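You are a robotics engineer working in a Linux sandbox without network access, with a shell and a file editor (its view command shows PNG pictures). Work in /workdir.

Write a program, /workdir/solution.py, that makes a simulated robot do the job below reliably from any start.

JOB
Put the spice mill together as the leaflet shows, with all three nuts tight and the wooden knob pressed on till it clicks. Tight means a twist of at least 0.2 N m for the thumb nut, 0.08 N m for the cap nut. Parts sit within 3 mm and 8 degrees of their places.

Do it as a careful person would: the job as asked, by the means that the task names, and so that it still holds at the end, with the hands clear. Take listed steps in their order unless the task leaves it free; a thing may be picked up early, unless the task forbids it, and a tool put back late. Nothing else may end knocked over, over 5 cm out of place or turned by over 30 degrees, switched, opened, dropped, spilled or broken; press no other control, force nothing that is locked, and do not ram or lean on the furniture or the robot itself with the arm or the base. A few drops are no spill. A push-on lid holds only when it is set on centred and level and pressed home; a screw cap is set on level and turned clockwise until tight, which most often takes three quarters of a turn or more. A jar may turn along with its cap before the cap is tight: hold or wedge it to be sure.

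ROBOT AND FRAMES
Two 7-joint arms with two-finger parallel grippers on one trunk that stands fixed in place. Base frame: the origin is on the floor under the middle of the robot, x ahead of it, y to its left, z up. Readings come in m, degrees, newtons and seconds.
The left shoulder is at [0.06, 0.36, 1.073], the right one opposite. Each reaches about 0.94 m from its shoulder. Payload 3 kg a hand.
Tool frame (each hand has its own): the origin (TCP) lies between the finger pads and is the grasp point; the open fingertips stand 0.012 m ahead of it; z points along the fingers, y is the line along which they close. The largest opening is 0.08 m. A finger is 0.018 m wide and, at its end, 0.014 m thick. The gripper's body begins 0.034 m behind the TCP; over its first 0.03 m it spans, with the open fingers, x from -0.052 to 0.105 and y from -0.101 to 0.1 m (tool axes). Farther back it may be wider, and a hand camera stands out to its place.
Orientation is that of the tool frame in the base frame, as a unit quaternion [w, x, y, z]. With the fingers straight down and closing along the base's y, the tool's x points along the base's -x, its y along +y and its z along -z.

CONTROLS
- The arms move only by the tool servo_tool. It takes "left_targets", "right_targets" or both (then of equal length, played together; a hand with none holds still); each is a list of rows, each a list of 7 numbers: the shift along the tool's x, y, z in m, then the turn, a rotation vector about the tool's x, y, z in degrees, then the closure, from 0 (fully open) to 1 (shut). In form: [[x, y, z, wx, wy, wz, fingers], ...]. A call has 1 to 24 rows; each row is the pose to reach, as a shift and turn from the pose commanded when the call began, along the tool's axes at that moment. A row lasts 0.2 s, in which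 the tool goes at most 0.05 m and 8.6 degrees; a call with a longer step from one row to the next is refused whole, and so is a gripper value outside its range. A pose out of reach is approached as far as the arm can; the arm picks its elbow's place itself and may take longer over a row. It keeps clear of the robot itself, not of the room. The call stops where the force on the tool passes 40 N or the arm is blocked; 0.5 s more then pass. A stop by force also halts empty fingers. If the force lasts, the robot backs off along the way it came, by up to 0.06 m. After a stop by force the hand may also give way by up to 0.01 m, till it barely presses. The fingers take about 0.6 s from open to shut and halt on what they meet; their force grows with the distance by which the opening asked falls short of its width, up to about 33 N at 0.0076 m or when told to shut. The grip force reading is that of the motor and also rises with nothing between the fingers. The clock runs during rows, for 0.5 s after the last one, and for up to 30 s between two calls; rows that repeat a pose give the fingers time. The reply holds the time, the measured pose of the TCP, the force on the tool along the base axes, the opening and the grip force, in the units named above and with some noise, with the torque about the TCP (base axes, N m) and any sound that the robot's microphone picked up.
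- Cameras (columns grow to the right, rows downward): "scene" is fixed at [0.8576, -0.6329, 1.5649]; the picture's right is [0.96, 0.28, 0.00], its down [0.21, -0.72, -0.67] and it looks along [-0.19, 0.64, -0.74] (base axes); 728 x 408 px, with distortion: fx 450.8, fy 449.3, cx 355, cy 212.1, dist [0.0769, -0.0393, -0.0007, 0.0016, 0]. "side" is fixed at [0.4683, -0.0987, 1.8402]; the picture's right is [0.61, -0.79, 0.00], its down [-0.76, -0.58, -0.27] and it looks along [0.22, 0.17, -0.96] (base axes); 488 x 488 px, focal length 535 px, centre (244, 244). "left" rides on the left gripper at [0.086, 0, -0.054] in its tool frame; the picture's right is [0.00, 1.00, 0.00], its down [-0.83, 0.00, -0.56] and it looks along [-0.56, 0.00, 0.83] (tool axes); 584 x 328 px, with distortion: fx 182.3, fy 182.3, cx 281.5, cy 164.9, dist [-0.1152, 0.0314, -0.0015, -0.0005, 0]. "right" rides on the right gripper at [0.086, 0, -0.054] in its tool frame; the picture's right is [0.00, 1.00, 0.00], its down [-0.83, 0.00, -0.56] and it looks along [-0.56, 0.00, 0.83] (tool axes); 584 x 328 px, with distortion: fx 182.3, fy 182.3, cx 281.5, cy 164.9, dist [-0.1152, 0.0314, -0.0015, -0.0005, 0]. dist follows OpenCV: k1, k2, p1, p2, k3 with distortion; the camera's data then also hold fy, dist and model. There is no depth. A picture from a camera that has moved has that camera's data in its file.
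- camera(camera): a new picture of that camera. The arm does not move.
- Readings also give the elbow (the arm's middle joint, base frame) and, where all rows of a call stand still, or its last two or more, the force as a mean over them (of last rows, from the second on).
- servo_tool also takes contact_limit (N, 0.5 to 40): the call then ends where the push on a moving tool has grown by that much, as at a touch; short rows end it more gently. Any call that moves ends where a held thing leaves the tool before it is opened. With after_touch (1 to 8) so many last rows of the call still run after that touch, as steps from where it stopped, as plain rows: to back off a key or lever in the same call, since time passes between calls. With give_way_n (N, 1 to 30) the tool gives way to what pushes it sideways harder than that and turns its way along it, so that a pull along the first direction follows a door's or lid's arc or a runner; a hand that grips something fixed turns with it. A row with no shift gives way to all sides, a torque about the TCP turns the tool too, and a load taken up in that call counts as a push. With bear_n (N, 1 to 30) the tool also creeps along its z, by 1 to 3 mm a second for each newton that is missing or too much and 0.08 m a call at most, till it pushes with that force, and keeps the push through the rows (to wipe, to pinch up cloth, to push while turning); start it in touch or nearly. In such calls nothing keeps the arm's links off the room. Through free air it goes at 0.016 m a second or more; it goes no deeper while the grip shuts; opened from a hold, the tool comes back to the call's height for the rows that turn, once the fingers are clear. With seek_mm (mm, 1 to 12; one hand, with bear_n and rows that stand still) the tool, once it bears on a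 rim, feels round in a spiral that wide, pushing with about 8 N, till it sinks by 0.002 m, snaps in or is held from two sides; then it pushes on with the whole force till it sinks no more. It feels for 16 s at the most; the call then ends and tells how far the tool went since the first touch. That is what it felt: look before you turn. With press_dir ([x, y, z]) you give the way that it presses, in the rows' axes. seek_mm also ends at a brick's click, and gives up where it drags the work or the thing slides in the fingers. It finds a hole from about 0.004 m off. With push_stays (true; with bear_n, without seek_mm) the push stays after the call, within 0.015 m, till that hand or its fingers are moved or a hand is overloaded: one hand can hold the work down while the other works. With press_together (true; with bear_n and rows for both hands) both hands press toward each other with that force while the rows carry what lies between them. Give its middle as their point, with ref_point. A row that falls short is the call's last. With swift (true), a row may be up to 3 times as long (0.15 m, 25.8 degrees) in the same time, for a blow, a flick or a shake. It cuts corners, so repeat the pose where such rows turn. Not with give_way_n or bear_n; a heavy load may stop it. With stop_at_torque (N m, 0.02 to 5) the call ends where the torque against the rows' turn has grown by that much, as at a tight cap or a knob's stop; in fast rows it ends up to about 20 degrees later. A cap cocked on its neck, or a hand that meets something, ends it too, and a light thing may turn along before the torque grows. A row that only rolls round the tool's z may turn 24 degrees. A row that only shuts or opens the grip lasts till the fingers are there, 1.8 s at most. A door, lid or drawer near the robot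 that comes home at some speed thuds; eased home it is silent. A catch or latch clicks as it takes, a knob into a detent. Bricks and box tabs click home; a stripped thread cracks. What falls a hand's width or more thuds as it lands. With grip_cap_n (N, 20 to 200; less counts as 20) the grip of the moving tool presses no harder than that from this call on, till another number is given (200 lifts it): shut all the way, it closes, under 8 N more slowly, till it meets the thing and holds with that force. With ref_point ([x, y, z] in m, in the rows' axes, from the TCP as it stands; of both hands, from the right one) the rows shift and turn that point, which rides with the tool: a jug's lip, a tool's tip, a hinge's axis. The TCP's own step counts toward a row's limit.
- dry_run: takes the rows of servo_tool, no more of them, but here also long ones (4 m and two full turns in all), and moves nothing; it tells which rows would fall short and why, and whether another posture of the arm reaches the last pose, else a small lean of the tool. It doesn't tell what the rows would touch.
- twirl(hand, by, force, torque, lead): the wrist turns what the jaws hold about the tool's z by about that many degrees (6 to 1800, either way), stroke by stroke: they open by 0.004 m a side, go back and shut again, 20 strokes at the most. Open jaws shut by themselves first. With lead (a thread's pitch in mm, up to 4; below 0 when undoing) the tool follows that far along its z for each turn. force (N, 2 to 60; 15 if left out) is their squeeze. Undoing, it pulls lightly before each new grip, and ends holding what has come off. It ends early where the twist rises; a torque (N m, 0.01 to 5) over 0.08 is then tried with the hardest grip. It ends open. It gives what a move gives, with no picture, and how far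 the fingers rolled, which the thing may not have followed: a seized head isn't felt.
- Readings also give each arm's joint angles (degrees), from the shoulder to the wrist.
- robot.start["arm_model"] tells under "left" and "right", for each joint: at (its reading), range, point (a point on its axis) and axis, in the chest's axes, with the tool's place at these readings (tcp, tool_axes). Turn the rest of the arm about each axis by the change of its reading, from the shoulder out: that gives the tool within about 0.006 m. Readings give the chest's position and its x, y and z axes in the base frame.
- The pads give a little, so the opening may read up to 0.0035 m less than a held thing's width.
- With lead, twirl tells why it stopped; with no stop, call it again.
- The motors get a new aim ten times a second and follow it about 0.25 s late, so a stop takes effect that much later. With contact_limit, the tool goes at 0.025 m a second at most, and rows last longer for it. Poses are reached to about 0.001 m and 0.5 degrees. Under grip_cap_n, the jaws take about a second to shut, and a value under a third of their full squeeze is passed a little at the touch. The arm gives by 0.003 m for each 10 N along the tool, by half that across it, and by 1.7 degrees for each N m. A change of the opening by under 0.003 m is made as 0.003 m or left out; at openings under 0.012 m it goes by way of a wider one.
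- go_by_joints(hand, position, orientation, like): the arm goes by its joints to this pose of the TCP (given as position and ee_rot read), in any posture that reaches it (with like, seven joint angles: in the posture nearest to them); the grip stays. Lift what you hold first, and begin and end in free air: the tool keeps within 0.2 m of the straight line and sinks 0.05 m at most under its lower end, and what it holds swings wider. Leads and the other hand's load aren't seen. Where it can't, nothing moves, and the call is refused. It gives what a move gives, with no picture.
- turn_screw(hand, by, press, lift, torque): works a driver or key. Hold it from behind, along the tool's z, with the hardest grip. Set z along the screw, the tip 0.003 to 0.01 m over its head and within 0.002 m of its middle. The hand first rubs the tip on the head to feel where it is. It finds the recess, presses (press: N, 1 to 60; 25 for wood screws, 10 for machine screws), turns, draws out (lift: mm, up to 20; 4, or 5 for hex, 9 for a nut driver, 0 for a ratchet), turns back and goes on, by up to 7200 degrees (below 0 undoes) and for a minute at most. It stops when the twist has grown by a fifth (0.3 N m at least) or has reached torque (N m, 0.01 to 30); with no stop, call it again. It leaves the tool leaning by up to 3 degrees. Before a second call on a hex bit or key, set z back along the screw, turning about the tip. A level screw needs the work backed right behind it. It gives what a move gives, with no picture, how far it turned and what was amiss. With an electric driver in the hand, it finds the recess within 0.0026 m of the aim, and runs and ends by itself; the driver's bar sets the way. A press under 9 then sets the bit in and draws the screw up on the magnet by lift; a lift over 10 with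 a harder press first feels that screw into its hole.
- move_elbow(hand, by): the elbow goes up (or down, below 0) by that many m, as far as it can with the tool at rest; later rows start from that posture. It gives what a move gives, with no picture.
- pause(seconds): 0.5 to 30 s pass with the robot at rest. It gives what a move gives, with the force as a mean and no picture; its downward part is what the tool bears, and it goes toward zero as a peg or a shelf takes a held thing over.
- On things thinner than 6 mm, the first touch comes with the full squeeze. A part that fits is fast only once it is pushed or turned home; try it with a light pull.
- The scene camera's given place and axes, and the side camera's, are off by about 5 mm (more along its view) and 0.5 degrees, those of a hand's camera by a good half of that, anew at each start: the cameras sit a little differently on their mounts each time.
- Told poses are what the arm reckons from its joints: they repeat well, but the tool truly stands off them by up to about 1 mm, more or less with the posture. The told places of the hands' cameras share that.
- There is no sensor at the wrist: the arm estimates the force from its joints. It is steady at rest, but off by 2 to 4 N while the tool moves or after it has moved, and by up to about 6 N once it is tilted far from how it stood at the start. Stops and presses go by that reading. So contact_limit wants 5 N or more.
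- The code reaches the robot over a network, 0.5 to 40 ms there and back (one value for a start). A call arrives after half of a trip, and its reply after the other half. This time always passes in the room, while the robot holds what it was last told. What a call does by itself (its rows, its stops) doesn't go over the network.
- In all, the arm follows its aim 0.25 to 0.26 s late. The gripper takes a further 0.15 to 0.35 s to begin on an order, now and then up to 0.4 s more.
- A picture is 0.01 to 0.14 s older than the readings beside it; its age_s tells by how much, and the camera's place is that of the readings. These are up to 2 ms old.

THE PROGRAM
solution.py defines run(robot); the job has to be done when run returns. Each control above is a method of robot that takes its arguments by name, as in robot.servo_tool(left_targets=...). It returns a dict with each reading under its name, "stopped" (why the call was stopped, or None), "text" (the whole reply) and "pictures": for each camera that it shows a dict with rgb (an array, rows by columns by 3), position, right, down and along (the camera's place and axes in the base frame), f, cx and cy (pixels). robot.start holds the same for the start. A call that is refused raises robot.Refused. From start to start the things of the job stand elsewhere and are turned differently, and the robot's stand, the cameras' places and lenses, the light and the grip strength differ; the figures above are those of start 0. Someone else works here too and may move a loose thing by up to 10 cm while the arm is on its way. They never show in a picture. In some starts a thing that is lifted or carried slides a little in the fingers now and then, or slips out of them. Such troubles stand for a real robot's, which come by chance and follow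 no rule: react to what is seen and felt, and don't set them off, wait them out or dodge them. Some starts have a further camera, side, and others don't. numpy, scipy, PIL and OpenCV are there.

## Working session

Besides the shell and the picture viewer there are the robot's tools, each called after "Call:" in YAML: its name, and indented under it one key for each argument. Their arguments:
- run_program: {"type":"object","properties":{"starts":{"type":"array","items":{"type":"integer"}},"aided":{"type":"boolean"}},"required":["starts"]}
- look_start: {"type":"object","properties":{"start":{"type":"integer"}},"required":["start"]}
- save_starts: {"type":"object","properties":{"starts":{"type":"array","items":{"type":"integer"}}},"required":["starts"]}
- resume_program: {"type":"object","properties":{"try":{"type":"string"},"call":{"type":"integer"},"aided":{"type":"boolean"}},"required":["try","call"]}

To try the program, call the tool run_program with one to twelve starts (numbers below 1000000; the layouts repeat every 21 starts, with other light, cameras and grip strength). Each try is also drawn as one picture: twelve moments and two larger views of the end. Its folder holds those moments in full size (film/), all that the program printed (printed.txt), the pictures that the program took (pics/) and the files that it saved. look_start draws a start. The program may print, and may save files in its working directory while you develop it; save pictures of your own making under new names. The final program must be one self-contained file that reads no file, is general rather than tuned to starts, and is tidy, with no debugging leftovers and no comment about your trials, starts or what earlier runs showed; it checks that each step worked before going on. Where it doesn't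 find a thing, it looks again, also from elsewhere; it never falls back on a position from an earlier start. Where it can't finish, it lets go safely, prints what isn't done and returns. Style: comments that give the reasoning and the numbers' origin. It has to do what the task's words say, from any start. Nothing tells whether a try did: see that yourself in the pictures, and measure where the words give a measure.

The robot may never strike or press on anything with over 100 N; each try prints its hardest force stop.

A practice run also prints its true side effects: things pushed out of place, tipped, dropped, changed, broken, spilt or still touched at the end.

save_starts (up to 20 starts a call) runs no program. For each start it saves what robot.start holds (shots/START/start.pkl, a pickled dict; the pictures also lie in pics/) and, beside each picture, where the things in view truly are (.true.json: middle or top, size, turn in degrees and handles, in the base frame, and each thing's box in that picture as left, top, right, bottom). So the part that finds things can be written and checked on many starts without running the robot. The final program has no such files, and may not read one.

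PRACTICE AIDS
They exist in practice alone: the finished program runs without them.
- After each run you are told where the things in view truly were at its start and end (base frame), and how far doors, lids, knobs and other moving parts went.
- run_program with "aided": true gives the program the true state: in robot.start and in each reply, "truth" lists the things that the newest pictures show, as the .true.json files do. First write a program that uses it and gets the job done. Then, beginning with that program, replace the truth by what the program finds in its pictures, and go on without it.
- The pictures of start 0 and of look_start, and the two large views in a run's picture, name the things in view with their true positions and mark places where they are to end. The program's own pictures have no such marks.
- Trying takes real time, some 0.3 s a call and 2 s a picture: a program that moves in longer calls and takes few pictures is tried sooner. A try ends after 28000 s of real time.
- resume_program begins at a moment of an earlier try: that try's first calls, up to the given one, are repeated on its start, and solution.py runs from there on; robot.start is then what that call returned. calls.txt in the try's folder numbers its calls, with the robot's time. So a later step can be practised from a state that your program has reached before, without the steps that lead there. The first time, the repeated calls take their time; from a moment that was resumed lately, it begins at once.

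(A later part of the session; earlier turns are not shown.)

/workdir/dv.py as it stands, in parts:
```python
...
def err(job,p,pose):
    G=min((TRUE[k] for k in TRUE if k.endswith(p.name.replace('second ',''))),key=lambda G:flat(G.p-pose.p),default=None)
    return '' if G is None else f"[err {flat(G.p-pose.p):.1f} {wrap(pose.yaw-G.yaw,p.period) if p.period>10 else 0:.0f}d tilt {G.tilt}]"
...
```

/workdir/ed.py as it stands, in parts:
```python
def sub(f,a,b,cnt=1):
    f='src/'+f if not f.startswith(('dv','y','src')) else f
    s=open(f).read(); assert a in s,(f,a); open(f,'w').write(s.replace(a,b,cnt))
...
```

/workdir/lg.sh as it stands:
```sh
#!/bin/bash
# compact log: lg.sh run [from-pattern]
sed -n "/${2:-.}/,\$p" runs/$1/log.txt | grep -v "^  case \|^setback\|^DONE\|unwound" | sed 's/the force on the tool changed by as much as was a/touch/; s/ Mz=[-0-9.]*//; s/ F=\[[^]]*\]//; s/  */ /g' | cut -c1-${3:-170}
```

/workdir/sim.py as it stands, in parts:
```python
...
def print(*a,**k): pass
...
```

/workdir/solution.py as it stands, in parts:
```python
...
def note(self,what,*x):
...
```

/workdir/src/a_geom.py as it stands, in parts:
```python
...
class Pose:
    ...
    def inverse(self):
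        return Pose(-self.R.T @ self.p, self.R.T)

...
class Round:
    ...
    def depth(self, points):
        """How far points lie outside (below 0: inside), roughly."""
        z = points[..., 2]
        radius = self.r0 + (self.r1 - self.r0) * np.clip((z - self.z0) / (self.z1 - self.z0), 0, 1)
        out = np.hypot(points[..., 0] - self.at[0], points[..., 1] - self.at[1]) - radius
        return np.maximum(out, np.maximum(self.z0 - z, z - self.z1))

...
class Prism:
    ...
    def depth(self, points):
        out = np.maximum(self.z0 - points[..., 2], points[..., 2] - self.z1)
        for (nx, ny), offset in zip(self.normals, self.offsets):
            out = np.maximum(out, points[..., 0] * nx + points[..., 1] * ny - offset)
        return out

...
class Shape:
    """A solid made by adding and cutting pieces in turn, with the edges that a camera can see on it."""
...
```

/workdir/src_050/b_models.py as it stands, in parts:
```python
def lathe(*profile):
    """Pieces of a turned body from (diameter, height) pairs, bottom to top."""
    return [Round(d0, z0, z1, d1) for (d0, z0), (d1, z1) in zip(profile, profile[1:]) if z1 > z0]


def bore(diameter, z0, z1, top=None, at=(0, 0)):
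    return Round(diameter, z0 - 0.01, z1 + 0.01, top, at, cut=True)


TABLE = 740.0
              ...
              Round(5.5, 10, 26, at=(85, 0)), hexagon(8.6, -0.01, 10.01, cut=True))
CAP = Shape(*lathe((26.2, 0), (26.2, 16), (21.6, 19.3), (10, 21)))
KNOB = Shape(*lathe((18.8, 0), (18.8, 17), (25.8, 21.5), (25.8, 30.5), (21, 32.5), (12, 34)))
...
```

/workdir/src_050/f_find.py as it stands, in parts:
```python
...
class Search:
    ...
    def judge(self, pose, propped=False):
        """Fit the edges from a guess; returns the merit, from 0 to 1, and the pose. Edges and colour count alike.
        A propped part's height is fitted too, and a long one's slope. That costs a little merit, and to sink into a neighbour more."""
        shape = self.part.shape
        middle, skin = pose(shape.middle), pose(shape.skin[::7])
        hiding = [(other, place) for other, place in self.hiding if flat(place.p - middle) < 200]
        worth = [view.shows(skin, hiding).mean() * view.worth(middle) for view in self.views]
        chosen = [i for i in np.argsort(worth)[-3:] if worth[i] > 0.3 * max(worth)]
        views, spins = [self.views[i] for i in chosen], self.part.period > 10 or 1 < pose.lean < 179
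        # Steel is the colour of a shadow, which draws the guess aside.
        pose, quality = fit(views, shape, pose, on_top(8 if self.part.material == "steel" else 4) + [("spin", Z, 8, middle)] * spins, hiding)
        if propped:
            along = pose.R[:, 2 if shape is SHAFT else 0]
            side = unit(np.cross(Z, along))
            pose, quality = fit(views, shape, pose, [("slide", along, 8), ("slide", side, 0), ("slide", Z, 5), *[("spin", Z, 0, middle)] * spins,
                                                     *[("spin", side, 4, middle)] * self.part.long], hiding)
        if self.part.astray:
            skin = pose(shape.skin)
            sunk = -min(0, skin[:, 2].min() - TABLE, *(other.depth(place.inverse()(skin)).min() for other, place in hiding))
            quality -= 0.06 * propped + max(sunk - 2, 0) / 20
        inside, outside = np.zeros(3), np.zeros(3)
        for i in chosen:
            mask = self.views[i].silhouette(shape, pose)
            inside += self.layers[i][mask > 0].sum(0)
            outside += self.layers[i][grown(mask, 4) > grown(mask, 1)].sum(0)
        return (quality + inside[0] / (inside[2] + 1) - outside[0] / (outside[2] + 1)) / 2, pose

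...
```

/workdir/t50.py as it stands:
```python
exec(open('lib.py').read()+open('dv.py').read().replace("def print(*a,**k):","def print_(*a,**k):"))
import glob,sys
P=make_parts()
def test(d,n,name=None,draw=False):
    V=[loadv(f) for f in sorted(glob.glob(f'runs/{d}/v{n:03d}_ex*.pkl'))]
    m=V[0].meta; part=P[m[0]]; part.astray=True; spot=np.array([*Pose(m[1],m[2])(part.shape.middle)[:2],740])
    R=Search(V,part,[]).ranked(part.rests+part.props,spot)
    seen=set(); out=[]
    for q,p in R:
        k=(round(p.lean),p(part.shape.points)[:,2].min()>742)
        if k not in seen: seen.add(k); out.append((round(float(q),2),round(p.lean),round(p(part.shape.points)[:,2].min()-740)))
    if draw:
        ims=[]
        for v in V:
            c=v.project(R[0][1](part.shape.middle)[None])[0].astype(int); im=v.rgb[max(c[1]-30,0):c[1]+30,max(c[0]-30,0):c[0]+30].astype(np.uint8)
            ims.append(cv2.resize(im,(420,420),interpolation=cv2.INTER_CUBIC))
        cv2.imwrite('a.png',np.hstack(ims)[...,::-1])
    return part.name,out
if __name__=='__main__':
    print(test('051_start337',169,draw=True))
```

View /workdir/a.png

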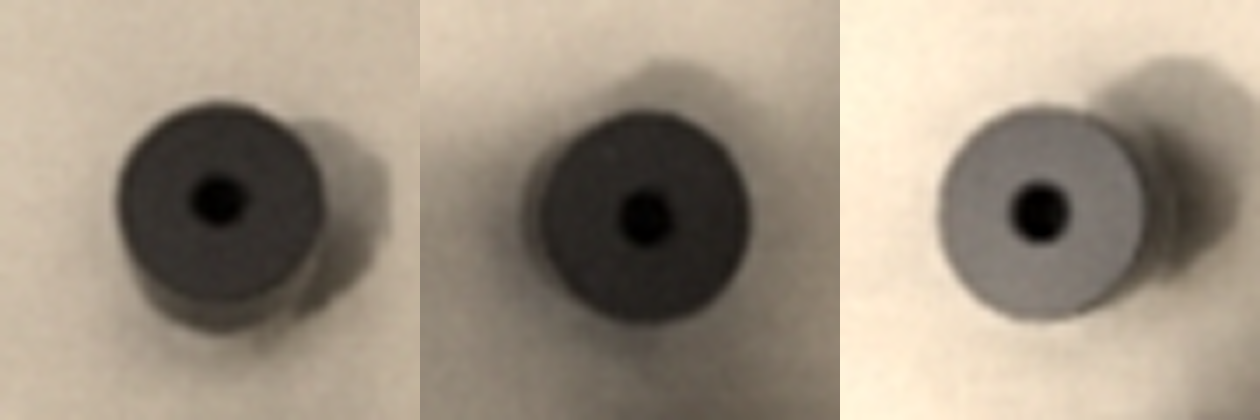

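```bash
cd /workdir && cat > e_.py <<'E'
from ed import *
sub('b_models.py',"CAP = Shape(*lathe((26.2, 0), (26.2, 16), (21.6, 19.3), (10, 21)))","CAP = Shape(*lathe((26.2, 0), (26.2, 16), (21.6, 19.3), (10, 21)), bore(6.6, 0, 12))")
sub('f_find.py','''            sunk = -min(0, skin[:, 2].min() - TABLE, *(other.depth(place.inverse()(skin)).min() for other, place in hiding))
            quality -= 0.06 * propped + max(sunk - 2, 0) / 20
''','''            free = min([skin[:, 2].min() - TABLE, *(other.depth(place.inverse()(skin)).min() for other, place in hiding)])
            quality -= 0.06 * propped + 0.14 * (free > 3) + max(-free - 2, 0) / 20
''')
sub('f_find.py','''That costs a little merit, and to sink into a neighbour more."""''','''That costs a little merit; to float, or to sink into a neighbour, more."""''')
E
python3 e_.py && ./mk.sh && cat > t51.py <<'E'
from t50 import *
import re
from multiprocessing import Pool
jobs=[]
for f in sorted(glob.glob('runs/0[345]*/log.txt')):
    for l in open(f):
        m=re.match(r'\s+#(\d+) examined (cap nut|knob|spacer|cone|bush) ([\d.]+) .*lean ([\d.]+)\[err.*tilt (\d+)\]',l)
        if m and glob.glob(f'{f[:-8]}/v{int(m[1]):03d}_ex*.pkl') and float(m[3])>0.5: jobs.append((f[5:-8],int(m[1]),m[2],m[3],m[4],m[5]))
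def one(j):
    try: return j,test(j[0],j[1])[1][:3]
    except Exception as e: return j,repr(e)
with Pool(6) as p:
    for j,r in p.map(one,jobs):
        bad=isinstance(r,str) or abs(r[0][1]-int(j[5]))>15 and not(j[2]=='spacer' and abs(r[0][1]-180+int(j[5]))<15)
        if bad or j[2]=='cap nut' or r[0][0]-r[1][0]<0.06: print('BAD' if bad else '   ',*j,r)
print(len(jobs))
E
nproc; time python3 t51.py
```

```text
2
    033_start41 105 cone 0.63 0.0 0 [(0.61, 0, 0), (0.58, 0, 3), (0.45, 100, 0)]
    034_start56 27 cap nut 0.86 0.0 0 [(0.86, 0, 0), (0.62, 180, 0), (0.58, 90, 0)]
    036_start112 218 cap nut 0.83 0.0 0 [(0.83, 0, 0), (0.61, 90, 0), (0.57, 180, 0)]
    038_start117 172 cap nut 0.91 0.0 0 [(0.91, 0, 0), (0.63, 180, 0), (0.63, 90, 0)]
    038_start119 141 cone 0.66 0.0 0 [(0.72, 0, 3), (0.66, 0, 0), (0.48, 100, 0)]
    038_start119 164 cone 0.67 0.0 0 [(0.72, 0, 3), (0.68, 0, 0), (0.53, 100, 0)]
BAD 038_start119 563 cap nut 0.62 90.0 144 [(0.61, 90, 0), (0.54, 0, 0), (0.53, 180, 0)]
BAD 038_start119 593 cap nut 0.65 90.0 144 [(0.63, 90, 0), (0.56, 0, 6), (0.54, 180, 0)]
    038_start119 605 cap nut 0.77 90.0 90 [(0.78, 90, 0), (0.74, 0, 2), (0.73, 0, 0)]
    038_start119 614 cap nut 0.78 90.0 88 [(0.78, 90, 0), (0.62, 0, 0), (0.6, 0, 4)]
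    038_start119 623 cap nut 0.77 90.0 90 [(0.77, 90, 0), (0.62, 0, 0), (0.61, 0, 3)]
    038_start119 632 cap nut 0.79 90.0 90 [(0.79, 90, 0), (0.64, 0, 0), (0.58, 180, 0)]
    038_start119 641 cap nut 0.79 90.0 90 [(0.79, 90, 0), (0.63, 0, 0), (0.62, 0, 2)]
    038_start119 650 cap nut 0.83 90.0 90 [(0.83, 90, 0), (0.65, 0, 0), (0.57, 180, 0)]
    038_start119 659 cap nut 0.73 90.0 90 [(0.74, 90, 0), (0.59, 0, 0), (0.56, 180, 0)]
    038_start119 668 cap nut 0.80 90.0 90 [(0.8, 90, 0), (0.65, 0, 0), (0.6, 180, 0)]
    038_start119 677 cap nut 0.76 90.0 90 [(0.76, 90, 0), (0.59, 0, 0), (0.55, 180, 0)]
    038_start119 686 cap nut 0.73 90.0 90 [(0.73, 90, 0), (0.62, 0, 4), (0.6, 0, 0)]
    038_start119 695 cap nut 0.81 90.0 90 [(0.8, 90, 0), (0.65, 180, 0), (0.64, 0, 0)]
    038_start119 704 cap nut 0.74 90.0 89 [(0.74, 90, 0), (0.62, 0, 4), (0.62, 0, 0)]
    038_start119 719 cap nut 0.77 90.0 89 [(0.77, 90, 0), (0.59, 180, 0), (0.53, 0, 0)]
    038_start119 729 cap nut 0.72 90.0 90 [(0.72, 90, 0), (0.61, 0, 3), (0.59, 180, 0)]
    038_start119 738 cap nut 0.79 90.0 89 [(0.79, 90, 0), (0.6, 180, 0), (0.57, 0, 0)]
    038_start119 747 cap nut 0.76 90.0 90 [(0.76, 90, 0), (0.58, 180, 0), (0.55, 0, 0)]
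    038_start119 756 cap nut 0.79 90.0 89 [(0.79, 90, 0), (0.63, 0, 3), (0.59, 180, 0)]
    038_start119 765 cap nut 0.78 90.0 89 [(0.78, 90, 0), (0.59, 180, 0), (0.57, 0, 0)]
    038_start119 774 cap nut 0.79 90.0 89 [(0.78, 90, 0), (0.63, 0, 0), (0.61, 180, 0)]
    038_start119 783 cap nut 0.77 90.0 89 [(0.77, 90, 0), (0.59, 0, 0), (0.59, 180, 0)]
    038_start119 792 cap nut 0.77 90.0 89 [(0.76, 90, 0), (0.62, 0, 3), (0.59, 180, 0)]
    038_start119 801 cap nut 0.76 90.0 89 [(0.75, 90, 0), (0.58, 180, 0), (0.57, 0, 0)]
    038_start119 810 cap nut 0.79 90.0 89 [(0.79, 90, 0), (0.59, 180, 0), (0.56, 0, 0)]
    038_start119 819 cap nut 0.80 90.0 90 [(0.79, 90, 0), (0.62, 0, 4), (0.58, 180, 0)]
    038_start119 828 cap nut 0.74 90.0 90 [(0.76, 90, 0), (0.58, 180, 0), (0.55, 0, 0)]
    038_start121 242 cap nut 0.90 0.0 0 [(0.9, 0, 0), (0.61, 90, 0), (0.61, 180, 0)]
    038_start122 143 bush 0.71 0.0 0 [(0.73, 0, 2), (0.71, 0, 0), (0.54, 90, 0)]
    038_start123 139 cap nut 0.83 0.0 0 [(0.8, 0, 0), (0.59, 180, 0), (0.59, 90, 0)]
    038_start124 250 cap nut 0.80 0.0 0 [(0.8, 0, 0), (0.58, 180, 0), (0.55, 90, 0)]
BAD 038_start125 129 cone 0.69 100.0 180 [(0.17, 100, 0), (0.09, 0, 25), (0.05, 180, 0)]Traceback (most recent call last):
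  File "/workdir/t51.py", line 14, in <module>
    bad=isinstance(r,str) or abs(r[0][1]-int(j[5]))>15 and not(j[2]=='spacer' and abs(r[0][1]-180+int(j[5]))<15)
                                 ~^^^
IndexError: list index out of range

real	6m25.350s
user	12m32.993s
sys	0m2.543s
```

```bash
cd /workdir && python3 - <<'E'
from t50 import *
print(test('051_start337',169)); print(test('045_start304',175)); print(test('051_start340',184)); print(test('051_start340',196))
E
./lg.sh 045_start304 "175 examined" 150 | grep "examined\|^plan.*cost\|RESULT\|MISHAP\|DONE" | head -12; ./lg.sh 038_start119 "605 examined" 170 | grep "examined\|^plan.*cost\|RESULT\|MISHAP\|DONE" | head -6
```

```text
('cap nut', [(0.74, 180, 0), (0.7, 0, 6), (0.59, 90, 0), (0.56, 0, 0)])
('cap nut', [(0.81, 180, 0), (0.66, 0, 7), (0.61, 90, 0), (0.57, 0, 0)])
('cap nut', [(0.81, 90, 0), (0.66, 0, 0), (0.65, 180, 0), (0.57, 0, 4)])
('cap nut', [(0.87, 0, 0), (0.63, 90, 0), (0.61, 180, 0), (0.19, 0, 18)])
 #175 examined cap nut 0.81 [ 603. -363.4 761. ] yaw 180.0 lean 180.0[err [ 1. -0.4 -0.5] tilt 180]
plan cap nut at [ 603. -363.4 761. ] yaw 180.0 lean 180.0: right cost 44.0 tilt 30->52 wind -30->-60 goal [ 625.2 -221.6 755.3] yaw -163.6 lean 98.0 t
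 #189 examined cap nut 0.80 [ 623.8 -222.2 753.1] yaw -62.6 lean 90.0[err [ 0.6 -0.5 0.1] tilt 90]
plan cap nut at [ 623.8 -222.2 753.1] yaw -62.6 lean 90.0: right cost 17.7 tilt 30->52 wind -63->-60 goal [ 629.3 -228.8 746.3] yaw -60.0 lean 8.0 t=7
 #202 examined cap nut 0.91 [ 630.5 -230.8 740.1] yaw 0.0 lean 0.0[err [ 0.5 0.2 -0.4] tilt 0]
plan cap nut at [ 630.5 -230.8 740.1] yaw 0.0 lean 0.0: right cost 0.5 tilt 35->35 wind -30->12 goal [762.1 57. 928. ] yaw 42.0 lean 0.0 t=816
RESULT cap nut/thumb nut:ok1
plan cone at [752.5 379.6 740. ] yaw 30.0 lean 0.0: left cost 2.5 tilt 42->42 wind 35->7 goal [762.1 57. 830. ] yaw 2.2 lean 0.0 t=846
plan cone at [752.4 378.4 740. ] yaw 45.5 lean 0.0: left cost 2.9 tilt 42->42 wind 45->2 goal [762.1 57. 830. ] yaw 2.2 lean 0.0 t=855
plan cone at [752.5 378.5 740. ] yaw 90.8 lean 0.0: left cost 2.5 tilt 42->42 wind 36->7 goal [762.1 57. 830. ] yaw 62.2 lean 0.0 t=865
MISHAP Mishap('forced drop') ['t=882 p=[831.8 349.3 836.2] w=0.0 g=29.5 ']
 #236 examined cone 0.26 [919.5 272.1 764. ] yaw -179.2 lean 180.0[err [ 59.5 -77.9 0. ] tilt 0]
 #605 examined cap nut 0.77 [ 749.5 -241.2 753.1] yaw 118.9 lean 90.0[err [ 1.4 -0. 0.1] tilt 90]
plan cap nut at [ 749.5 -241.2 753.1] yaw 118.9 lean 90.0: right cost 32.3 tilt 0->0 wind -61->0 goal [ 744.7 -230. 753.1] yaw -180.0 lean 90.0 t=1985
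 #614 examined cap nut 0.78 [ 747.9 -229. 753.1] yaw 177.5 lean 90.0[err [1.4 0.5 0.1] tilt 88]
plan cap nut at [ 747.9 -229. 753.1] yaw 177.5 lean 90.0: right cost 31.3 tilt 0->0 wind -2->0 goal [ 744.7 -230. 753.1] yaw 180.0 lean 90.0 t=2025
 #623 examined cap nut 0.77 [ 747. -227.9 753.1] yaw 179.3 lean 90.0[err [1.5 1.2 0.1] tilt 90]
plan cap nut at [ 747. -227.9 753.1] yaw 179.3 lean 90.0: right cost 31.4 tilt 0->0 wind -1->0 goal [ 744.7 -230. 753.1] yaw -180.0 lean 90.0 t=2062
```

```bash
cd /workdir && sed -i 's/0.14 \* (free > 3)/0.2 * (free > 3)/' src/f_find.py && ./mk.sh && python3 final.py && cp final_solution.py solution.py && cp -r src src_052 && wc -l solution.py && python3 -m pyflakes solution.py 2>&1 | head; grep -c "note(" solution.py
```

```text
unused in outlines {'step', 'eye'}
attrs never read set() 2085 lines, longest 160
2085 solution.py
python3.13: No module named pyflakes
0
```

Call:
run_program:
  starts: [1021,1022,1023,1024,1025,1026,1027,1028,1029,1030,1031]

```text
start 1021: the program ran to its end; ended at 1886 s after 1061 calls; force stops 0; side effects: none; picture: runs/052_start1021/film.png
truly, at the start (base frame, m): mill case middle [0.792, 0.06, 0.82], turned -117.0 degrees; spice drawer middle [0.623, 0.253, 0.761], turned -78.0 degrees; mill shaft middle [0.834, 0.25, 0.813], turned -109.0 degrees; cone burr middle [0.815, 0.323, 0.752], turned -103.0 degrees; ring burr middle [0.669, 0.393, 0.75], turned -118.0 degrees; brass hopper middle [0.777, 0.404, 0.761], turned -88.0 degrees; iron bridge middle [0.855, -0.119, 0.745], turned -75.0 degrees; bronze bush middle [0.749, -0.092, 0.75], turned -60.0 degrees; spacer ring middle [0.795, -0.157, 0.746], turned -93.0 degrees; crank arm middle [0.631, 0.009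, 0.753], turned -100.0 degrees; thumb nut middle [0.762, -0.226, 0.748], turned -96.0 degrees; thumb nut middle [0.687, -0.315, 0.748], turned -75.0 degrees; cap nut middle [0.83, -0.295, 0.751], turned -127.0 degrees; wooden knob middle [0.675, -0.23, 0.757], turned -111.0 degrees; shaft holder middle [0.834, 0.25, 0.753], turned -109.0 degrees
truly, at the end (base frame, m): mill case middle [0.786, 0.06, 0.82], turned -118.0 degrees; spice drawer middle [0.764, 0.07, 0.775], turned -118.0 degrees; mill shaft middle [0.786, 0.06, 0.866], turned -178.0 degrees; cone burr middle [0.786, 0.06, 0.836], turned -59.0 degrees; ring burr middle [0.785, 0.059, 0.834], turned 2.0 degrees; brass hopper middle [0.785, 0.059, 0.858], turned -124.0 degrees; iron bridge middle [0.785, 0.06, 0.885], turned 61.0 degrees; bronze bush middle [0.786, 0.059, 0.89], turned -102.0 degrees; spacer ring middle [0.786, 0.059, 0.906], turned -75.0 degrees; crank arm middle [0.767, 0.023, 0.924], turned -118.0 degrees; thumb nut middle [0.762, 0.015, 0.897], turned -90.0 degrees; thumb nut middle [0.809, 0.104, 0.897], turned -36.0 degrees; cap nut middle [0.786, 0.06, 0.933], turned -115.0 degrees; wooden knob middle [0.746, -0.016, 0.937], turned -102.0 degrees; star knob middle [0.67, 0.695, 0.751], turned -90.0 degrees; shaft holder middle [0.834, 0.251, 0.753], turned -109.0 degrees
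setback: the hopper was held up or lost
setback: the second thumb nut was held up or lost
the spice mill is put together

start 1022: the program ran to its end; ended at 1900 s after 1171 calls; force stops 0; side effects: none; picture: runs/052_start1022/film.png
truly, at the start (base frame, m): mill case middle [0.737, 0.049, 0.82], turned -94.0 degrees; spice drawer middle [0.649, 0.275, 0.761], turned -75.0 degrees; mill shaft middle [0.784, 0.215, 0.813], turned -117.0 degrees; cone burr middle [0.771, 0.29, 0.752], turned -62.0 degrees; ring burr middle [0.699, 0.356, 0.75], turned -88.0 degrees; brass hopper middle [0.901, 0.356, 0.761], turned -54.0 degrees; iron bridge middle [0.844, -0.168, 0.745], turned -91.0 degrees; bronze bush middle [0.649, -0.062, 0.75], turned -101.0 degrees; spacer ring middle [0.781, -0.177, 0.746], turned -73.0 degrees; crank arm middle [0.671, -0.155, 0.753], turned -86.0 degrees; thumb nut middle [0.798, -0.233, 0.748], turned -93.0 degrees; thumb nut middle [0.811, -0.324, 0.748], turned -107.0 degrees; cap nut middle [0.932, -0.226, 0.751], turned -60.0 degrees; wooden knob middle [0.741, -0.301, 0.757], turned -78.0 degrees
truly, at the end (base frame, m): mill case middle [0.737, 0.049, 0.82], turned -94.0 degrees; spice drawer middle [0.713, 0.051, 0.775], turned -94.0 degrees; mill shaft middle [0.737, 0.049, 0.866], turned -144.0 degrees; cone burr middle [0.737, 0.049, 0.836], turned 97.0 degrees; ring burr middle [0.736, 0.049, 0.834], turned -155.0 degrees; brass hopper middle [0.737, 0.049, 0.858], turned -89.0 degrees; iron bridge middle [0.737, 0.049, 0.885], turned -94.0 degrees; spacer ring middle [0.737, 0.049, 0.906], turned -44.0 degrees; crank arm middle [0.743, 0.006, 0.921], turned -83.0 degrees; thumb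 nut middle [0.733, -0.001, 0.897], turned -92.0 degrees; thumb nut middle [0.74, 0.099, 0.897], turned -98.0 degrees; cap nut middle [0.936, -0.224, 0.751], turned -56.0 degrees; wooden knob middle [0.667, -0.174, 0.752], turned -84.0 degrees; star knob middle [0.67, 0.695, 0.751], turned -90.0 degrees; shaft holder middle [0.784, 0.215, 0.753], turned -117.0 degrees
setback: the drawer is not where it was
setback: the case is not where it was
setback: the case is not where it was
setback: the cap nut was not found
setback: the cap nut was not found
setback: the cap nut was not found
setback: the cap nut was not found
setback: the cap nut was not found
setback: the cap nut was not found
not done: mount the cap nut; tighten the cap nut; set the knob on; press the knob home; turn the crank along the bridge

start 1023: the program ran to its end; ended at 1704 s after 848 calls; force stops 0; side effects: none; picture: runs/052_start1023/film.png
truly, at the start (base frame, m): mill case middle [0.779, 0.08, 0.82], turned -55.0 degrees; spice drawer middle [0.62, 0.243, 0.761], turned -86.0 degrees; mill shaft middle [0.841, 0.246, 0.813], turned -104.0 degrees; cone burr middle [0.751, 0.344, 0.752], turned -90.0 degrees; ring burr middle [0.682, 0.351, 0.75], turned -86.0 degrees; brass hopper middle [0.924, 0.368, 0.761], turned -78.0 degrees; iron bridge middle [0.817, -0.114, 0.745], turned -96.0 degrees; bronze bush middle [0.763, -0.107, 0.75], turned -67.0 degrees; spacer ring middle [0.682, -0.069, 0.746], turned -56.0 degrees; crank arm middle [0.585, -0.013, 0.753], turned -86.0 degrees; thumb nut middle [0.751, -0.245, 0.748], turned -104.0 degrees; thumb nut middle [0.751, -0.331, 0.748], turned -93.0 degrees; cap nut middle [0.802, -0.219, 0.751], turned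 -55.0 degrees; wooden knob middle [0.601, -0.118, 0.757], turned -97.0 degrees; shaft holder middle [0.841, 0.246, 0.753], turned -104.0 degrees
truly, at the end (base frame, m): mill case middle [0.754, 0.087, 0.82], turned -56.0 degrees; spice drawer middle [0.735, 0.074, 0.775], turned -56.0 degrees; mill shaft middle [0.755, 0.087, 0.866], turned -55.0 degrees; cone burr middle [0.755, 0.087, 0.836], turned -56.0 degrees; ring burr middle [0.754, 0.086, 0.834], turned -116.0 degrees; brass hopper middle [0.754, 0.086, 0.858], turned -85.0 degrees; iron bridge middle [0.755, 0.086, 0.885], turned -56.0 degrees; bronze bush middle [0.755, 0.087, 0.89], turned -38.0 degrees; spacer ring middle [0.755, 0.087, 0.906], turned -20.0 degrees; crank arm middle [0.778, 0.053, 0.924], turned -56.0 degrees; thumb nut middle [0.783, 0.045, 0.897], turned -71.0 degrees; thumb nut middle [0.726, 0.128, 0.897], turned -70.0 degrees; cap nut middle [0.755, 0.087, 0.933], turned 39.0 degrees; wooden knob middle [0.803, 0.017, 0.937], turned -70.0 degrees; star knob middle [0.67, 0.695, 0.751], turned -90.0 degrees; shaft holder middle [0.842, 0.246, 0.753], turned -104.0 degrees
setback: the drawer is not where it was
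setback: the left arm was held up on its way, or lost its load
the spice mill is put together

start 1024: the program ran to its end; ended at 1859 s after 935 calls; force stops 0; side effects: none; picture: runs/052_start1024/film.png
truly, at the start (base frame, m): mill case middle [0.79, 0.061, 0.82], turned -60.0 degrees; spice drawer middle [0.703, 0.255, 0.761], turned -120.0 degrees; mill shaft middle [0.849, 0.224, 0.813], turned -89.0 degrees; cone burr middle [0.759, 0.364, 0.752], turned -101.0 degrees; ring burr middle [0.682, 0.372, 0.75], turned -124.0 degrees; brass hopper middle [0.86, 0.39, 0.761], turned -82.0 degrees; iron bridge middle [0.848, -0.149, 0.745], turned -83.0 degrees; bronze bush middle [0.679, -0.092, 0.75], turned -62.0 degrees; spacer ring middle [0.714, -0.151, 0.746], turned -99.0 degrees; crank arm middle [0.602, -0.118, 0.753], turned -76.0 degrees; thumb nut middle [0.713, -0.269, 0.748], turned -113.0 degrees; thumb nut middle [0.781, -0.218, 0.748], turned -71.0 degrees; cap nut middle [0.896, -0.272, 0.751], turned -60.0 degrees; wooden knob middle [0.659, -0.159, 0.757], turned -102.0 degrees; shaft holder middle [0.849, 0.224, 0.753], turned -89.0 degrees
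truly, at the end (base frame, m): mill case middle [0.755, 0.072, 0.82], turned -61.0 degrees; spice drawer middle [0.734, 0.06, 0.775], turned -61.0 degrees; mill shaft middle [0.755, 0.072, 0.866], turned -61.0 degrees; cone burr middle [0.755, 0.072, 0.836], turned -60.0 degrees; ring burr middle [0.755, 0.072, 0.834], turned 179.0 degrees; brass hopper middle [0.756, 0.072, 0.858], turned -126.0 degrees; iron bridge middle [0.755, 0.071, 0.885], turned -61.0 degrees; bronze bush middle [0.755, 0.072, 0.89], turned -15.0 degrees; spacer ring middle [0.755, 0.073, 0.906], turned -71.0 degrees; crank arm middle [0.775, 0.036, 0.924], turned -61.0 degrees; thumb nut middle [0.779, 0.028, 0.897], turned -45.0 degrees; thumb nut middle [0.731, 0.115, 0.897], turned -65.0 degrees; cap nut middle [0.755, 0.072, 0.933], turned 19.0 degrees; wooden knob middle [0.797, -0.002, 0.937], turned -107.0 degrees; star knob middle [0.67, 0.695, 0.751], turned -90.0 degrees
setback: the left arm fell short
setback: the left arm was held up on its way, or lost its load
setback: the bridge is not where it was
the spice mill is put together

start 1025: the program ran to its end; ended at 344 s after 259 calls; force stops 9, the hardest at 40 N; side effects: mill shaft is still touched; mill till is still touched; picture: runs/052_start1025/film.png
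truly, at the start (base frame, m): mill case middle [0.792, 0.078, 0.82], turned -104.0 degrees; spice drawer middle [0.641, 0.258, 0.761], turned -80.0 degrees; mill shaft middle [0.829, 0.225, 0.813], turned -86.0 degrees; cone burr middle [0.787, 0.316, 0.752], turned -101.0 degrees; ring burr middle [0.753, 0.401, 0.75], turned -71.0 degrees; brass hopper middle [0.895, 0.376, 0.761], turned -109.0 degrees; iron bridge middle [0.84, -0.125, 0.745], turned -92.0 degrees; bronze bush middle [0.747, -0.098, 0.75], turned -76.0 degrees; spacer ring middle [0.725, -0.169, 0.746], turned -82.0 degrees; crank arm middle [0.623, -0.084, 0.753], turned -61.0 degrees; thumb nut middle [0.807, -0.237, 0.748], turned -79.0 degrees; thumb nut middle [0.748, -0.224, 0.748], turned -68.0 degrees; cap nut middle [0.753, -0.302, 0.751], turned -110.0 degrees; wooden knob middle [0.596, -0.185, 0.757], turned -55.0 degrees
truly, at the end (base frame, m): mill case middle [0.792, 0.078, 0.82], turned -104.0 degrees; spice drawer middle [0.769, 0.083, 0.776], turned -104.0 degrees; mill shaft middle [0.692, 0.211, 0.789], turned 131.0 degrees; cone burr middle [0.787, 0.316, 0.752], turned -101.0 degrees; ring burr middle [0.753, 0.401, 0.75], turned -71.0 degrees; brass hopper middle [0.895, 0.376, 0.761], turned -109.0 degrees; iron bridge middle [0.84, -0.125, 0.745], turned -92.0 degrees; bronze bush middle [0.747, -0.098, 0.75], turned -76.0 degrees; spacer ring middle [0.725, -0.169, 0.746], turned -82.0 degrees; crank arm middle [0.623, -0.084, 0.753], turned -61.0 degrees; thumb nut middle [0.807, -0.237, 0.748], turned -79.0 degrees; thumb nut middle [0.748, -0.224, 0.748], turned -68.0 degrees; cap nut middle [0.753, -0.302, 0.751], turned -110.0 degrees; wooden knob middle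 [0.596, -0.185, 0.757], turned -55.0 degrees; shaft holder middle [0.828, 0.225, 0.753], turned -86.0 degrees; mill leaflet middle [1.01, 0.074, 0.873], turned -91.0 degrees
setback: the left arm was held up on its way, or lost its load
setback: the case is not where it was
setback: the left arm was held up on its way, or lost its load
setback: the left arm was held up on its way, or lost its load
setback: the left arm was held up on its way, or lost its load
setback: the left arm was held up on its way, or lost its load
setback: the left arm was held up on its way, or lost its load
setback: the left arm was held up on its way, or lost its load
setback: the left arm was held up on its way, or lost its load
setback: the left arm was held up on its way, or lost its load
setback: the left arm was held up on its way, or lost its load
not done: mount the shaft; mount the cone; mount the ring; mount the hopper; mount the bridge; mount the bush; mount the thumb nut; mount the second thumb nut; tighten the second thumb nut; tighten the thumb nut; mount the spacer; mount the crank; mount the cap nut; tighten the cap nut; set the knob on; press the knob home; turn the crank along the bridge

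start 1026: the program ran to its end; ended at 1830 s after 921 calls; force stops 0; side effects: none; picture: runs/052_start1026/film.png
truly, at the start (base frame, m): mill case middle [0.796, 0.084, 0.82], turned -96.0 degrees; spice drawer middle [0.642, 0.16, 0.761], turned -117.0 degrees; mill shaft middle [0.815, 0.225, 0.813], turned -124.0 degrees; cone burr middle [0.799, 0.363, 0.752], turned -84.0 degrees; ring burr middle [0.723, 0.395, 0.75], turned -65.0 degrees; brass hopper middle [0.929, 0.363, 0.761], turned -74.0 degrees; iron bridge middle [0.851, -0.103, 0.745], turned -91.0 degrees; bronze bush middle [0.654, 0.055, 0.75], turned -124.0 degrees; spacer ring middle [0.769, -0.085, 0.746], turned -54.0 degrees; crank arm middle [0.601, -0.086, 0.753], turned -85.0 degrees; thumb nut middle [0.716, -0.273, 0.748], turned -69.0 degrees; thumb nut middle [0.7, -0.329, 0.748], turned -86.0 degrees; cap nut middle [0.778, -0.215, 0.751], turned -91.0 degrees; wooden knob middle [0.612, -0.209, 0.757], turned -127.0 degrees; shaft holder middle [0.815, 0.225, 0.753], turned -124.0 degrees
truly, at the end (base frame, m): mill case middle [0.786, 0.083, 0.82], turned -98.0 degrees; spice drawer middle [0.763, 0.085, 0.775], turned -98.0 degrees; mill shaft middle [0.787, 0.083, 0.866], turned -99.0 degrees; cone burr middle [0.787, 0.083, 0.836], turned -157.0 degrees; ring burr middle [0.786, 0.084, 0.834], turned -98.0 degrees; brass hopper middle [0.787, 0.083, 0.858], turned -101.0 degrees; iron bridge middle [0.787, 0.082, 0.885], turned -98.0 degrees; bronze bush middle [0.788, 0.083, 0.89], turned 130.0 degrees; spacer ring middle [0.788, 0.083, 0.906], turned -51.0 degrees; crank arm middle [0.781, 0.042, 0.924], turned -99.0 degrees;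 thumb nut middle [0.78, 0.034, 0.897], turned -64.0 degrees; thumb nut middle [0.793, 0.133, 0.897], turned -63.0 degrees; cap nut middle [0.788, 0.083, 0.933], turned -47.0 degrees; wooden knob middle [0.774, -0.001, 0.937], turned -113.0 degrees; star knob middle [0.67, 0.695, 0.751], turned -90.0 degrees; shaft holder middle [0.815, 0.225, 0.753], turned -124.0 degrees
setback: the right arm was held up on its way, or lost its load
setback: the ring is not where it was
the spice mill is put together

start 1027: the program ran to its end; ended at 1835 s after 879 calls; force stops 0; side effects: none; picture: runs/052_start1027/film.png
truly, at the start (base frame, m): mill case middle [0.793, 0.077, 0.82], turned -60.0 degrees; spice drawer middle [0.705, 0.232, 0.761], turned -89.0 degrees; mill shaft middle [0.83, 0.222, 0.813], turned -88.0 degrees; cone burr middle [0.793, 0.285, 0.752], turned -82.0 degrees; ring burr middle [0.691, 0.317, 0.75], turned -123.0 degrees; brass hopper middle [0.939, 0.329, 0.761], turned -64.0 degrees; iron bridge middle [0.83, -0.116, 0.745], turned -97.0 degrees; bronze bush middle [0.732, -0.053, 0.75], turned -96.0 degrees; spacer ring middle [0.762, -0.181, 0.746], turned -89.0 degrees; crank arm middle [0.643, -0.096, 0.753], turned -84.0 degrees; thumb nut middle [0.713, -0.108, 0.748], turned -84.0 degrees; thumb nut middle [0.765, -0.266, 0.748], turned -62.0 degrees; cap nut middle [0.78, -0.317, 0.751], turned -113.0 degrees; wooden knob middle [0.591, -0.236, 0.757], turned -66.0 degrees; shaft holder middle [0.83, 0.222, 0.753], turned -88.0 degrees
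truly, at the end (base frame, m): mill case middle [0.759, 0.089, 0.82], turned -61.0 degrees; spice drawer middle [0.738, 0.077, 0.775], turned -61.0 degrees; mill shaft middle [0.759, 0.089, 0.866], turned -62.0 degrees; cone burr middle [0.759, 0.089, 0.836], turned 56.0 degrees; ring burr middle [0.758, 0.089, 0.834], turned -121.0 degrees; brass hopper middle [0.758, 0.089, 0.858], turned -66.0 degrees; iron bridge middle [0.758, 0.089, 0.885], turned -61.0 degrees; bronze bush middle [0.759, 0.089, 0.89], turned -75.0 degrees; spacer ring middle [0.759, 0.089, 0.906], turned -45.0 degrees; crank arm middle [0.779, 0.052, 0.924], turned -62.0 degrees; thumb nut middle [0.783, 0.045, 0.897], turned -98.0 degrees; thumb nut middle [0.734, 0.132, 0.897], turned 169.0 degrees; cap nut middle [0.759, 0.089, 0.933], turned -25.0 degrees; wooden knob middle [0.799, 0.014, 0.937], turned -71.0 degrees; star knob middle [0.67, 0.695, 0.751], turned -90.0 degrees
setback: the left arm fell short
setback: the right arm was held up on its way, or lost its load
the spice mill is put together

start 1028: the program ran to its end; ended at 1660 s after 824 calls; force stops 0; side effects: none; picture: runs/052_start1028/film.png
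truly, at the start (base frame, m): mill case middle [0.774, 0.083, 0.82], turned -100.0 degrees; spice drawer middle [0.637, 0.235, 0.761], turned -104.0 degrees; mill shaft middle [0.776, 0.254, 0.813], turned -82.0 degrees; cone burr middle [0.85, 0.28, 0.752], turned -76.0 degrees; ring burr middle [0.637, 0.381, 0.75], turned -102.0 degrees; brass hopper middle [0.938, 0.359, 0.761], turned -109.0 degrees; iron bridge middle [0.831, -0.149, 0.745], turned -70.0 degrees; bronze bush middle [0.695, -0.104, 0.75], turned -118.0 degrees; spacer ring middle [0.74, -0.167, 0.746], turned -52.0 degrees; crank arm middle [0.631, -0.001, 0.753], turned -122.0 degrees; thumb nut middle [0.71, -0.229, 0.748], turned -86.0 degrees; thumb nut middle [0.766, -0.282, 0.748], turned -99.0 degrees; cap nut middle [0.906, -0.214, 0.751], turned -59.0 degrees; wooden knob middle [0.631, -0.136, 0.757], turned -79.0 degrees; shaft holder middle [0.776, 0.254, 0.753], turned -82.0 degrees
truly, at the end (base frame, m): mill case middle [0.775, 0.083, 0.82], turned -101.0 degrees; spice drawer middle [0.752, 0.088, 0.775], turned -100.0 degrees; mill shaft middle [0.775, 0.083, 0.866], turned -101.0 degrees; cone burr middle [0.775, 0.084, 0.836], turned -42.0 degrees; ring burr middle [0.775, 0.084, 0.834], turned -160.0 degrees; brass hopper middle [0.776, 0.084, 0.858], turned -127.0 degrees; iron bridge middle [0.775, 0.083, 0.885], turned -100.0 degrees; bronze bush middle [0.776, 0.083, 0.89], turned -118.0 degrees; spacer ring middle [0.775, 0.083, 0.906], turned -25.0 degrees; crank arm middle [0.768, 0.042, 0.924], turned -101.0 degrees; thumb nut middle [0.765, 0.034, 0.897], turned -97.0 degrees; thumb nut middle [0.784, 0.133, 0.897], turned -81.0 degrees; cap nut middle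 [0.776, 0.083, 0.933], turned -40.0 degrees; wooden knob middle [0.759, -0.001, 0.937], turned -69.0 degrees; shaft holder middle [0.776, 0.253, 0.753], turned -82.0 degrees; star knob middle [0.67, 0.695, 0.751], turned -90.0 degrees
setback: the hopper is not where it was
setback: the right arm was held up on its way, or lost its load
the spice mill is put together

start 1029: the program ran to its end; ended at 1526 s after 732 calls; force stops 0; side effects: none; picture: runs/052_start1029/film.png
truly, at the start (base frame, m): mill case middle [0.765, 0.087, 0.82], turned -102.0 degrees; spice drawer middle [0.656, 0.23, 0.761], turned -90.0 degrees; mill shaft middle [0.779, 0.236, 0.813], turned -80.0 degrees; cone burr middle [0.688, 0.297, 0.752], turned -55.0 degrees; ring burr middle [0.688, 0.372, 0.75], turned -98.0 degrees; brass hopper middle [0.918, 0.339, 0.761], turned -116.0 degrees; iron bridge middle [0.839, -0.101, 0.745], turned -103.0 degrees; bronze bush middle [0.666, -0.091, 0.75], turned -62.0 degrees; spacer ring middle [0.76, -0.121, 0.746], turned -114.0 degrees; crank arm middle [0.63, -0.004, 0.753], turned -90.0 degrees; thumb nut middle [0.715, -0.176, 0.748], turned -83.0 degrees; thumb nut middle [0.772, -0.304, 0.748], turned -67.0 degrees; cap nut middle [0.745, -0.24, 0.751], turned -75.0 degrees; wooden knob middle [0.597, -0.163, 0.757], turned -93.0 degrees; shaft holder middle [0.779, 0.236, 0.753], turned -80.0 degrees; mill leaflet middle [1.01, -0.021, 0.873], turned -84.0 degrees
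truly, at the end (base frame, m): mill case middle [0.764, 0.087, 0.82], turned -102.0 degrees; spice drawer middle [0.741, 0.092, 0.775], turned -102.0 degrees; mill shaft middle [0.764, 0.088, 0.866], turned -163.0 degrees; cone burr middle [0.764, 0.088, 0.836], turned -163.0 degrees; ring burr middle [0.764, 0.087, 0.834], turned -162.0 degrees; brass hopper middle [0.765, 0.087, 0.858], turned -127.0 degrees; iron bridge middle [0.764, 0.087, 0.885], turned -102.0 degrees; bronze bush middle [0.764, 0.088, 0.89], turned -58.0 degrees; spacer ring middle [0.764, 0.089, 0.906], turned -77.0 degrees; crank arm middle [0.755, 0.048, 0.924], turned -103.0 degrees; thumb nut middle [0.754, 0.038, 0.897], turned -89.0 degrees; thumb nut middle [0.775, 0.136, 0.897], turned -34.0 degrees; cap nut middle [0.765, 0.089, 0.933], turned -69.0 degrees; wooden knob middle [0.746, 0.006, 0.938], turned -73.0 degrees; shaft holder middle [0.778, 0.236, 0.753], turned -80.0 degrees; star knob middle [0.67, 0.695, 0.751], turned -90.0 degrees
setback: the bush is not where it was
the spice mill is put together

start 1030: the program ran to its end; ended at 1212 s after 683 calls; force stops 0; side effects: none; picture: runs/052_start1030/film.png
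truly, at the start (base frame, m): mill case middle [0.764, 0.073, 0.82], turned -93.0 degrees; spice drawer middle [0.676, 0.277, 0.761], turned -107.0 degrees; mill shaft middle [0.868, 0.247, 0.813], turned -111.0 degrees; cone burr middle [0.784, 0.292, 0.752], turned -77.0 degrees; ring burr middle [0.694, 0.388, 0.75], turned -95.0 degrees; brass hopper middle [0.914, 0.366, 0.761], turned -108.0 degrees; iron bridge middle [0.817, -0.124, 0.745], turned -89.0 degrees; bronze bush middle [0.714, -0.088, 0.75], turned -99.0 degrees; spacer ring middle [0.764, -0.091, 0.746], turned -94.0 degrees; crank arm middle [0.635, 0.02, 0.753], turned -79.0 degrees; thumb nut middle [0.72, -0.203, 0.748], turned -61.0 degrees; thumb nut middle [0.871, -0.332, 0.748], turned -69.0 degrees; cap nut middle [0.794, -0.272, 0.751], turned -79.0 degrees; wooden knob middle [0.783, -0.222, 0.757], turned -109.0 degrees; shaft holder middle [0.868, 0.247, 0.753], turned -111.0 degrees
truly, at the end (base frame, m): mill case middle [0.764, 0.073, 0.82], turned -93.0 degrees; spice drawer middle [0.644, 0.075, 0.767], turned -90.0 degrees; mill shaft middle [0.868, 0.247, 0.813], turned -111.0 degrees; cone burr middle [0.784, 0.292, 0.752], turned -77.0 degrees; ring burr middle [0.694, 0.388, 0.75], turned -95.0 degrees; brass hopper middle [0.914, 0.366, 0.761], turned -108.0 degrees; iron bridge middle [0.817, -0.124, 0.745], turned -89.0 degrees; bronze bush middle [0.714, -0.088, 0.75], turned -99.0 degrees; spacer ring middle [0.764, -0.091, 0.746], turned -94.0 degrees; crank arm middle [0.645, -0.05, 0.753], turned -99.0 degrees; thumb nut middle [0.72, -0.203, 0.748], turned -61.0 degrees; thumb nut middle [0.871, -0.332, 0.748], turned -69.0 degrees; cap nut middle [0.794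, -0.272, 0.751], turned -79.0 degrees; wooden knob middle [0.783, -0.222, 0.757], turned -109.0 degrees; star knob middle [0.67, 0.695, 0.751], turned -90.0 degrees
setback: the drawer is not where it was
setback: the drawer was lost
setback: the drawer is not where it was
setback: the drawer is not where it was
setback: the drawer is not where it was
setback: the drawer was held up or lost
setback: the drawer is not where it was
setback: the drawer is not where it was
not done: slide the drawer in; push the drawer home; mount the shaft; mount the cone; mount the ring; mount the hopper; mount the bridge; mount the bush; mount the thumb nut; mount the second thumb nut; tighten the second thumb nut; tighten the thumb nut; mount the spacer; mount the crank; mount the cap nut; tighten the cap nut; set the knob on; press the knob home; turn the crank along the bridge

start 1031: the program ran to its end; ended at 1632 s after 793 calls; force stops 0; side effects: none; picture: runs/052_start1031/film.png
truly, at the start (base frame, m): mill case middle [0.784, 0.086, 0.82], turned -116.0 degrees; spice drawer middle [0.65, 0.25, 0.761], turned -97.0 degrees; mill shaft middle [0.797, 0.249, 0.813], turned -100.0 degrees; cone burr middle [0.765, 0.325, 0.752], turned -93.0 degrees; ring burr middle [0.611, 0.336, 0.75], turned -82.0 degrees; brass hopper middle [0.85, 0.395, 0.761], turned -74.0 degrees; iron bridge middle [0.836, -0.162, 0.745], turned -103.0 degrees; bronze bush middle [0.816, -0.058, 0.75], turned -84.0 degrees; spacer ring middle [0.675, -0.166, 0.746], turned -114.0 degrees; crank arm middle [0.604, -0.069, 0.753], turned -61.0 degrees; thumb nut middle [0.711, -0.24, 0.748], turned -96.0 degrees; thumb nut middle [0.738, -0.306, 0.748], turned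 -114.0 degrees; cap nut middle [0.905, -0.232, 0.751], turned -96.0 degrees; wooden knob middle [0.616, -0.157, 0.757], turned -61.0 degrees; shaft holder middle [0.797, 0.249, 0.753], turned -100.0 degrees
truly, at the end (base frame, m): mill case middle [0.784, 0.085, 0.82], turned -116.0 degrees; spice drawer middle [0.763, 0.096, 0.775], turned -116.0 degrees; mill shaft middle [0.784, 0.085, 0.866], turned -116.0 degrees; cone burr middle [0.784, 0.085, 0.836], turned -115.0 degrees; ring burr middle [0.784, 0.085, 0.834], turned -176.0 degrees; brass hopper middle [0.784, 0.085, 0.858], turned -98.0 degrees; iron bridge middle [0.784, 0.085, 0.885], turned -116.0 degrees; bronze bush middle [0.784, 0.084, 0.89], turned -101.0 degrees; spacer ring middle [0.784, 0.084, 0.906], turned -65.0 degrees; crank arm middle [0.766, 0.046, 0.924], turned -116.0 degrees; thumb nut middle [0.762, 0.04, 0.897], turned -97.0 degrees; thumb nut middle [0.805, 0.131, 0.897], turned -79.0 degrees; cap nut middle [0.784, 0.084, 0.933], turned -80.0 degrees; wooden knob middle [0.747, 0.007, 0.937], turned -41.0 degrees; shaft holder middle [0.797, 0.25, 0.753], turned -100.0 degrees; star knob middle [0.67, 0.695, 0.751], turned -90.0 degrees
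setback: the left arm fell short
setback: the second thumb nut is not where it was
the spice mill is put together
```

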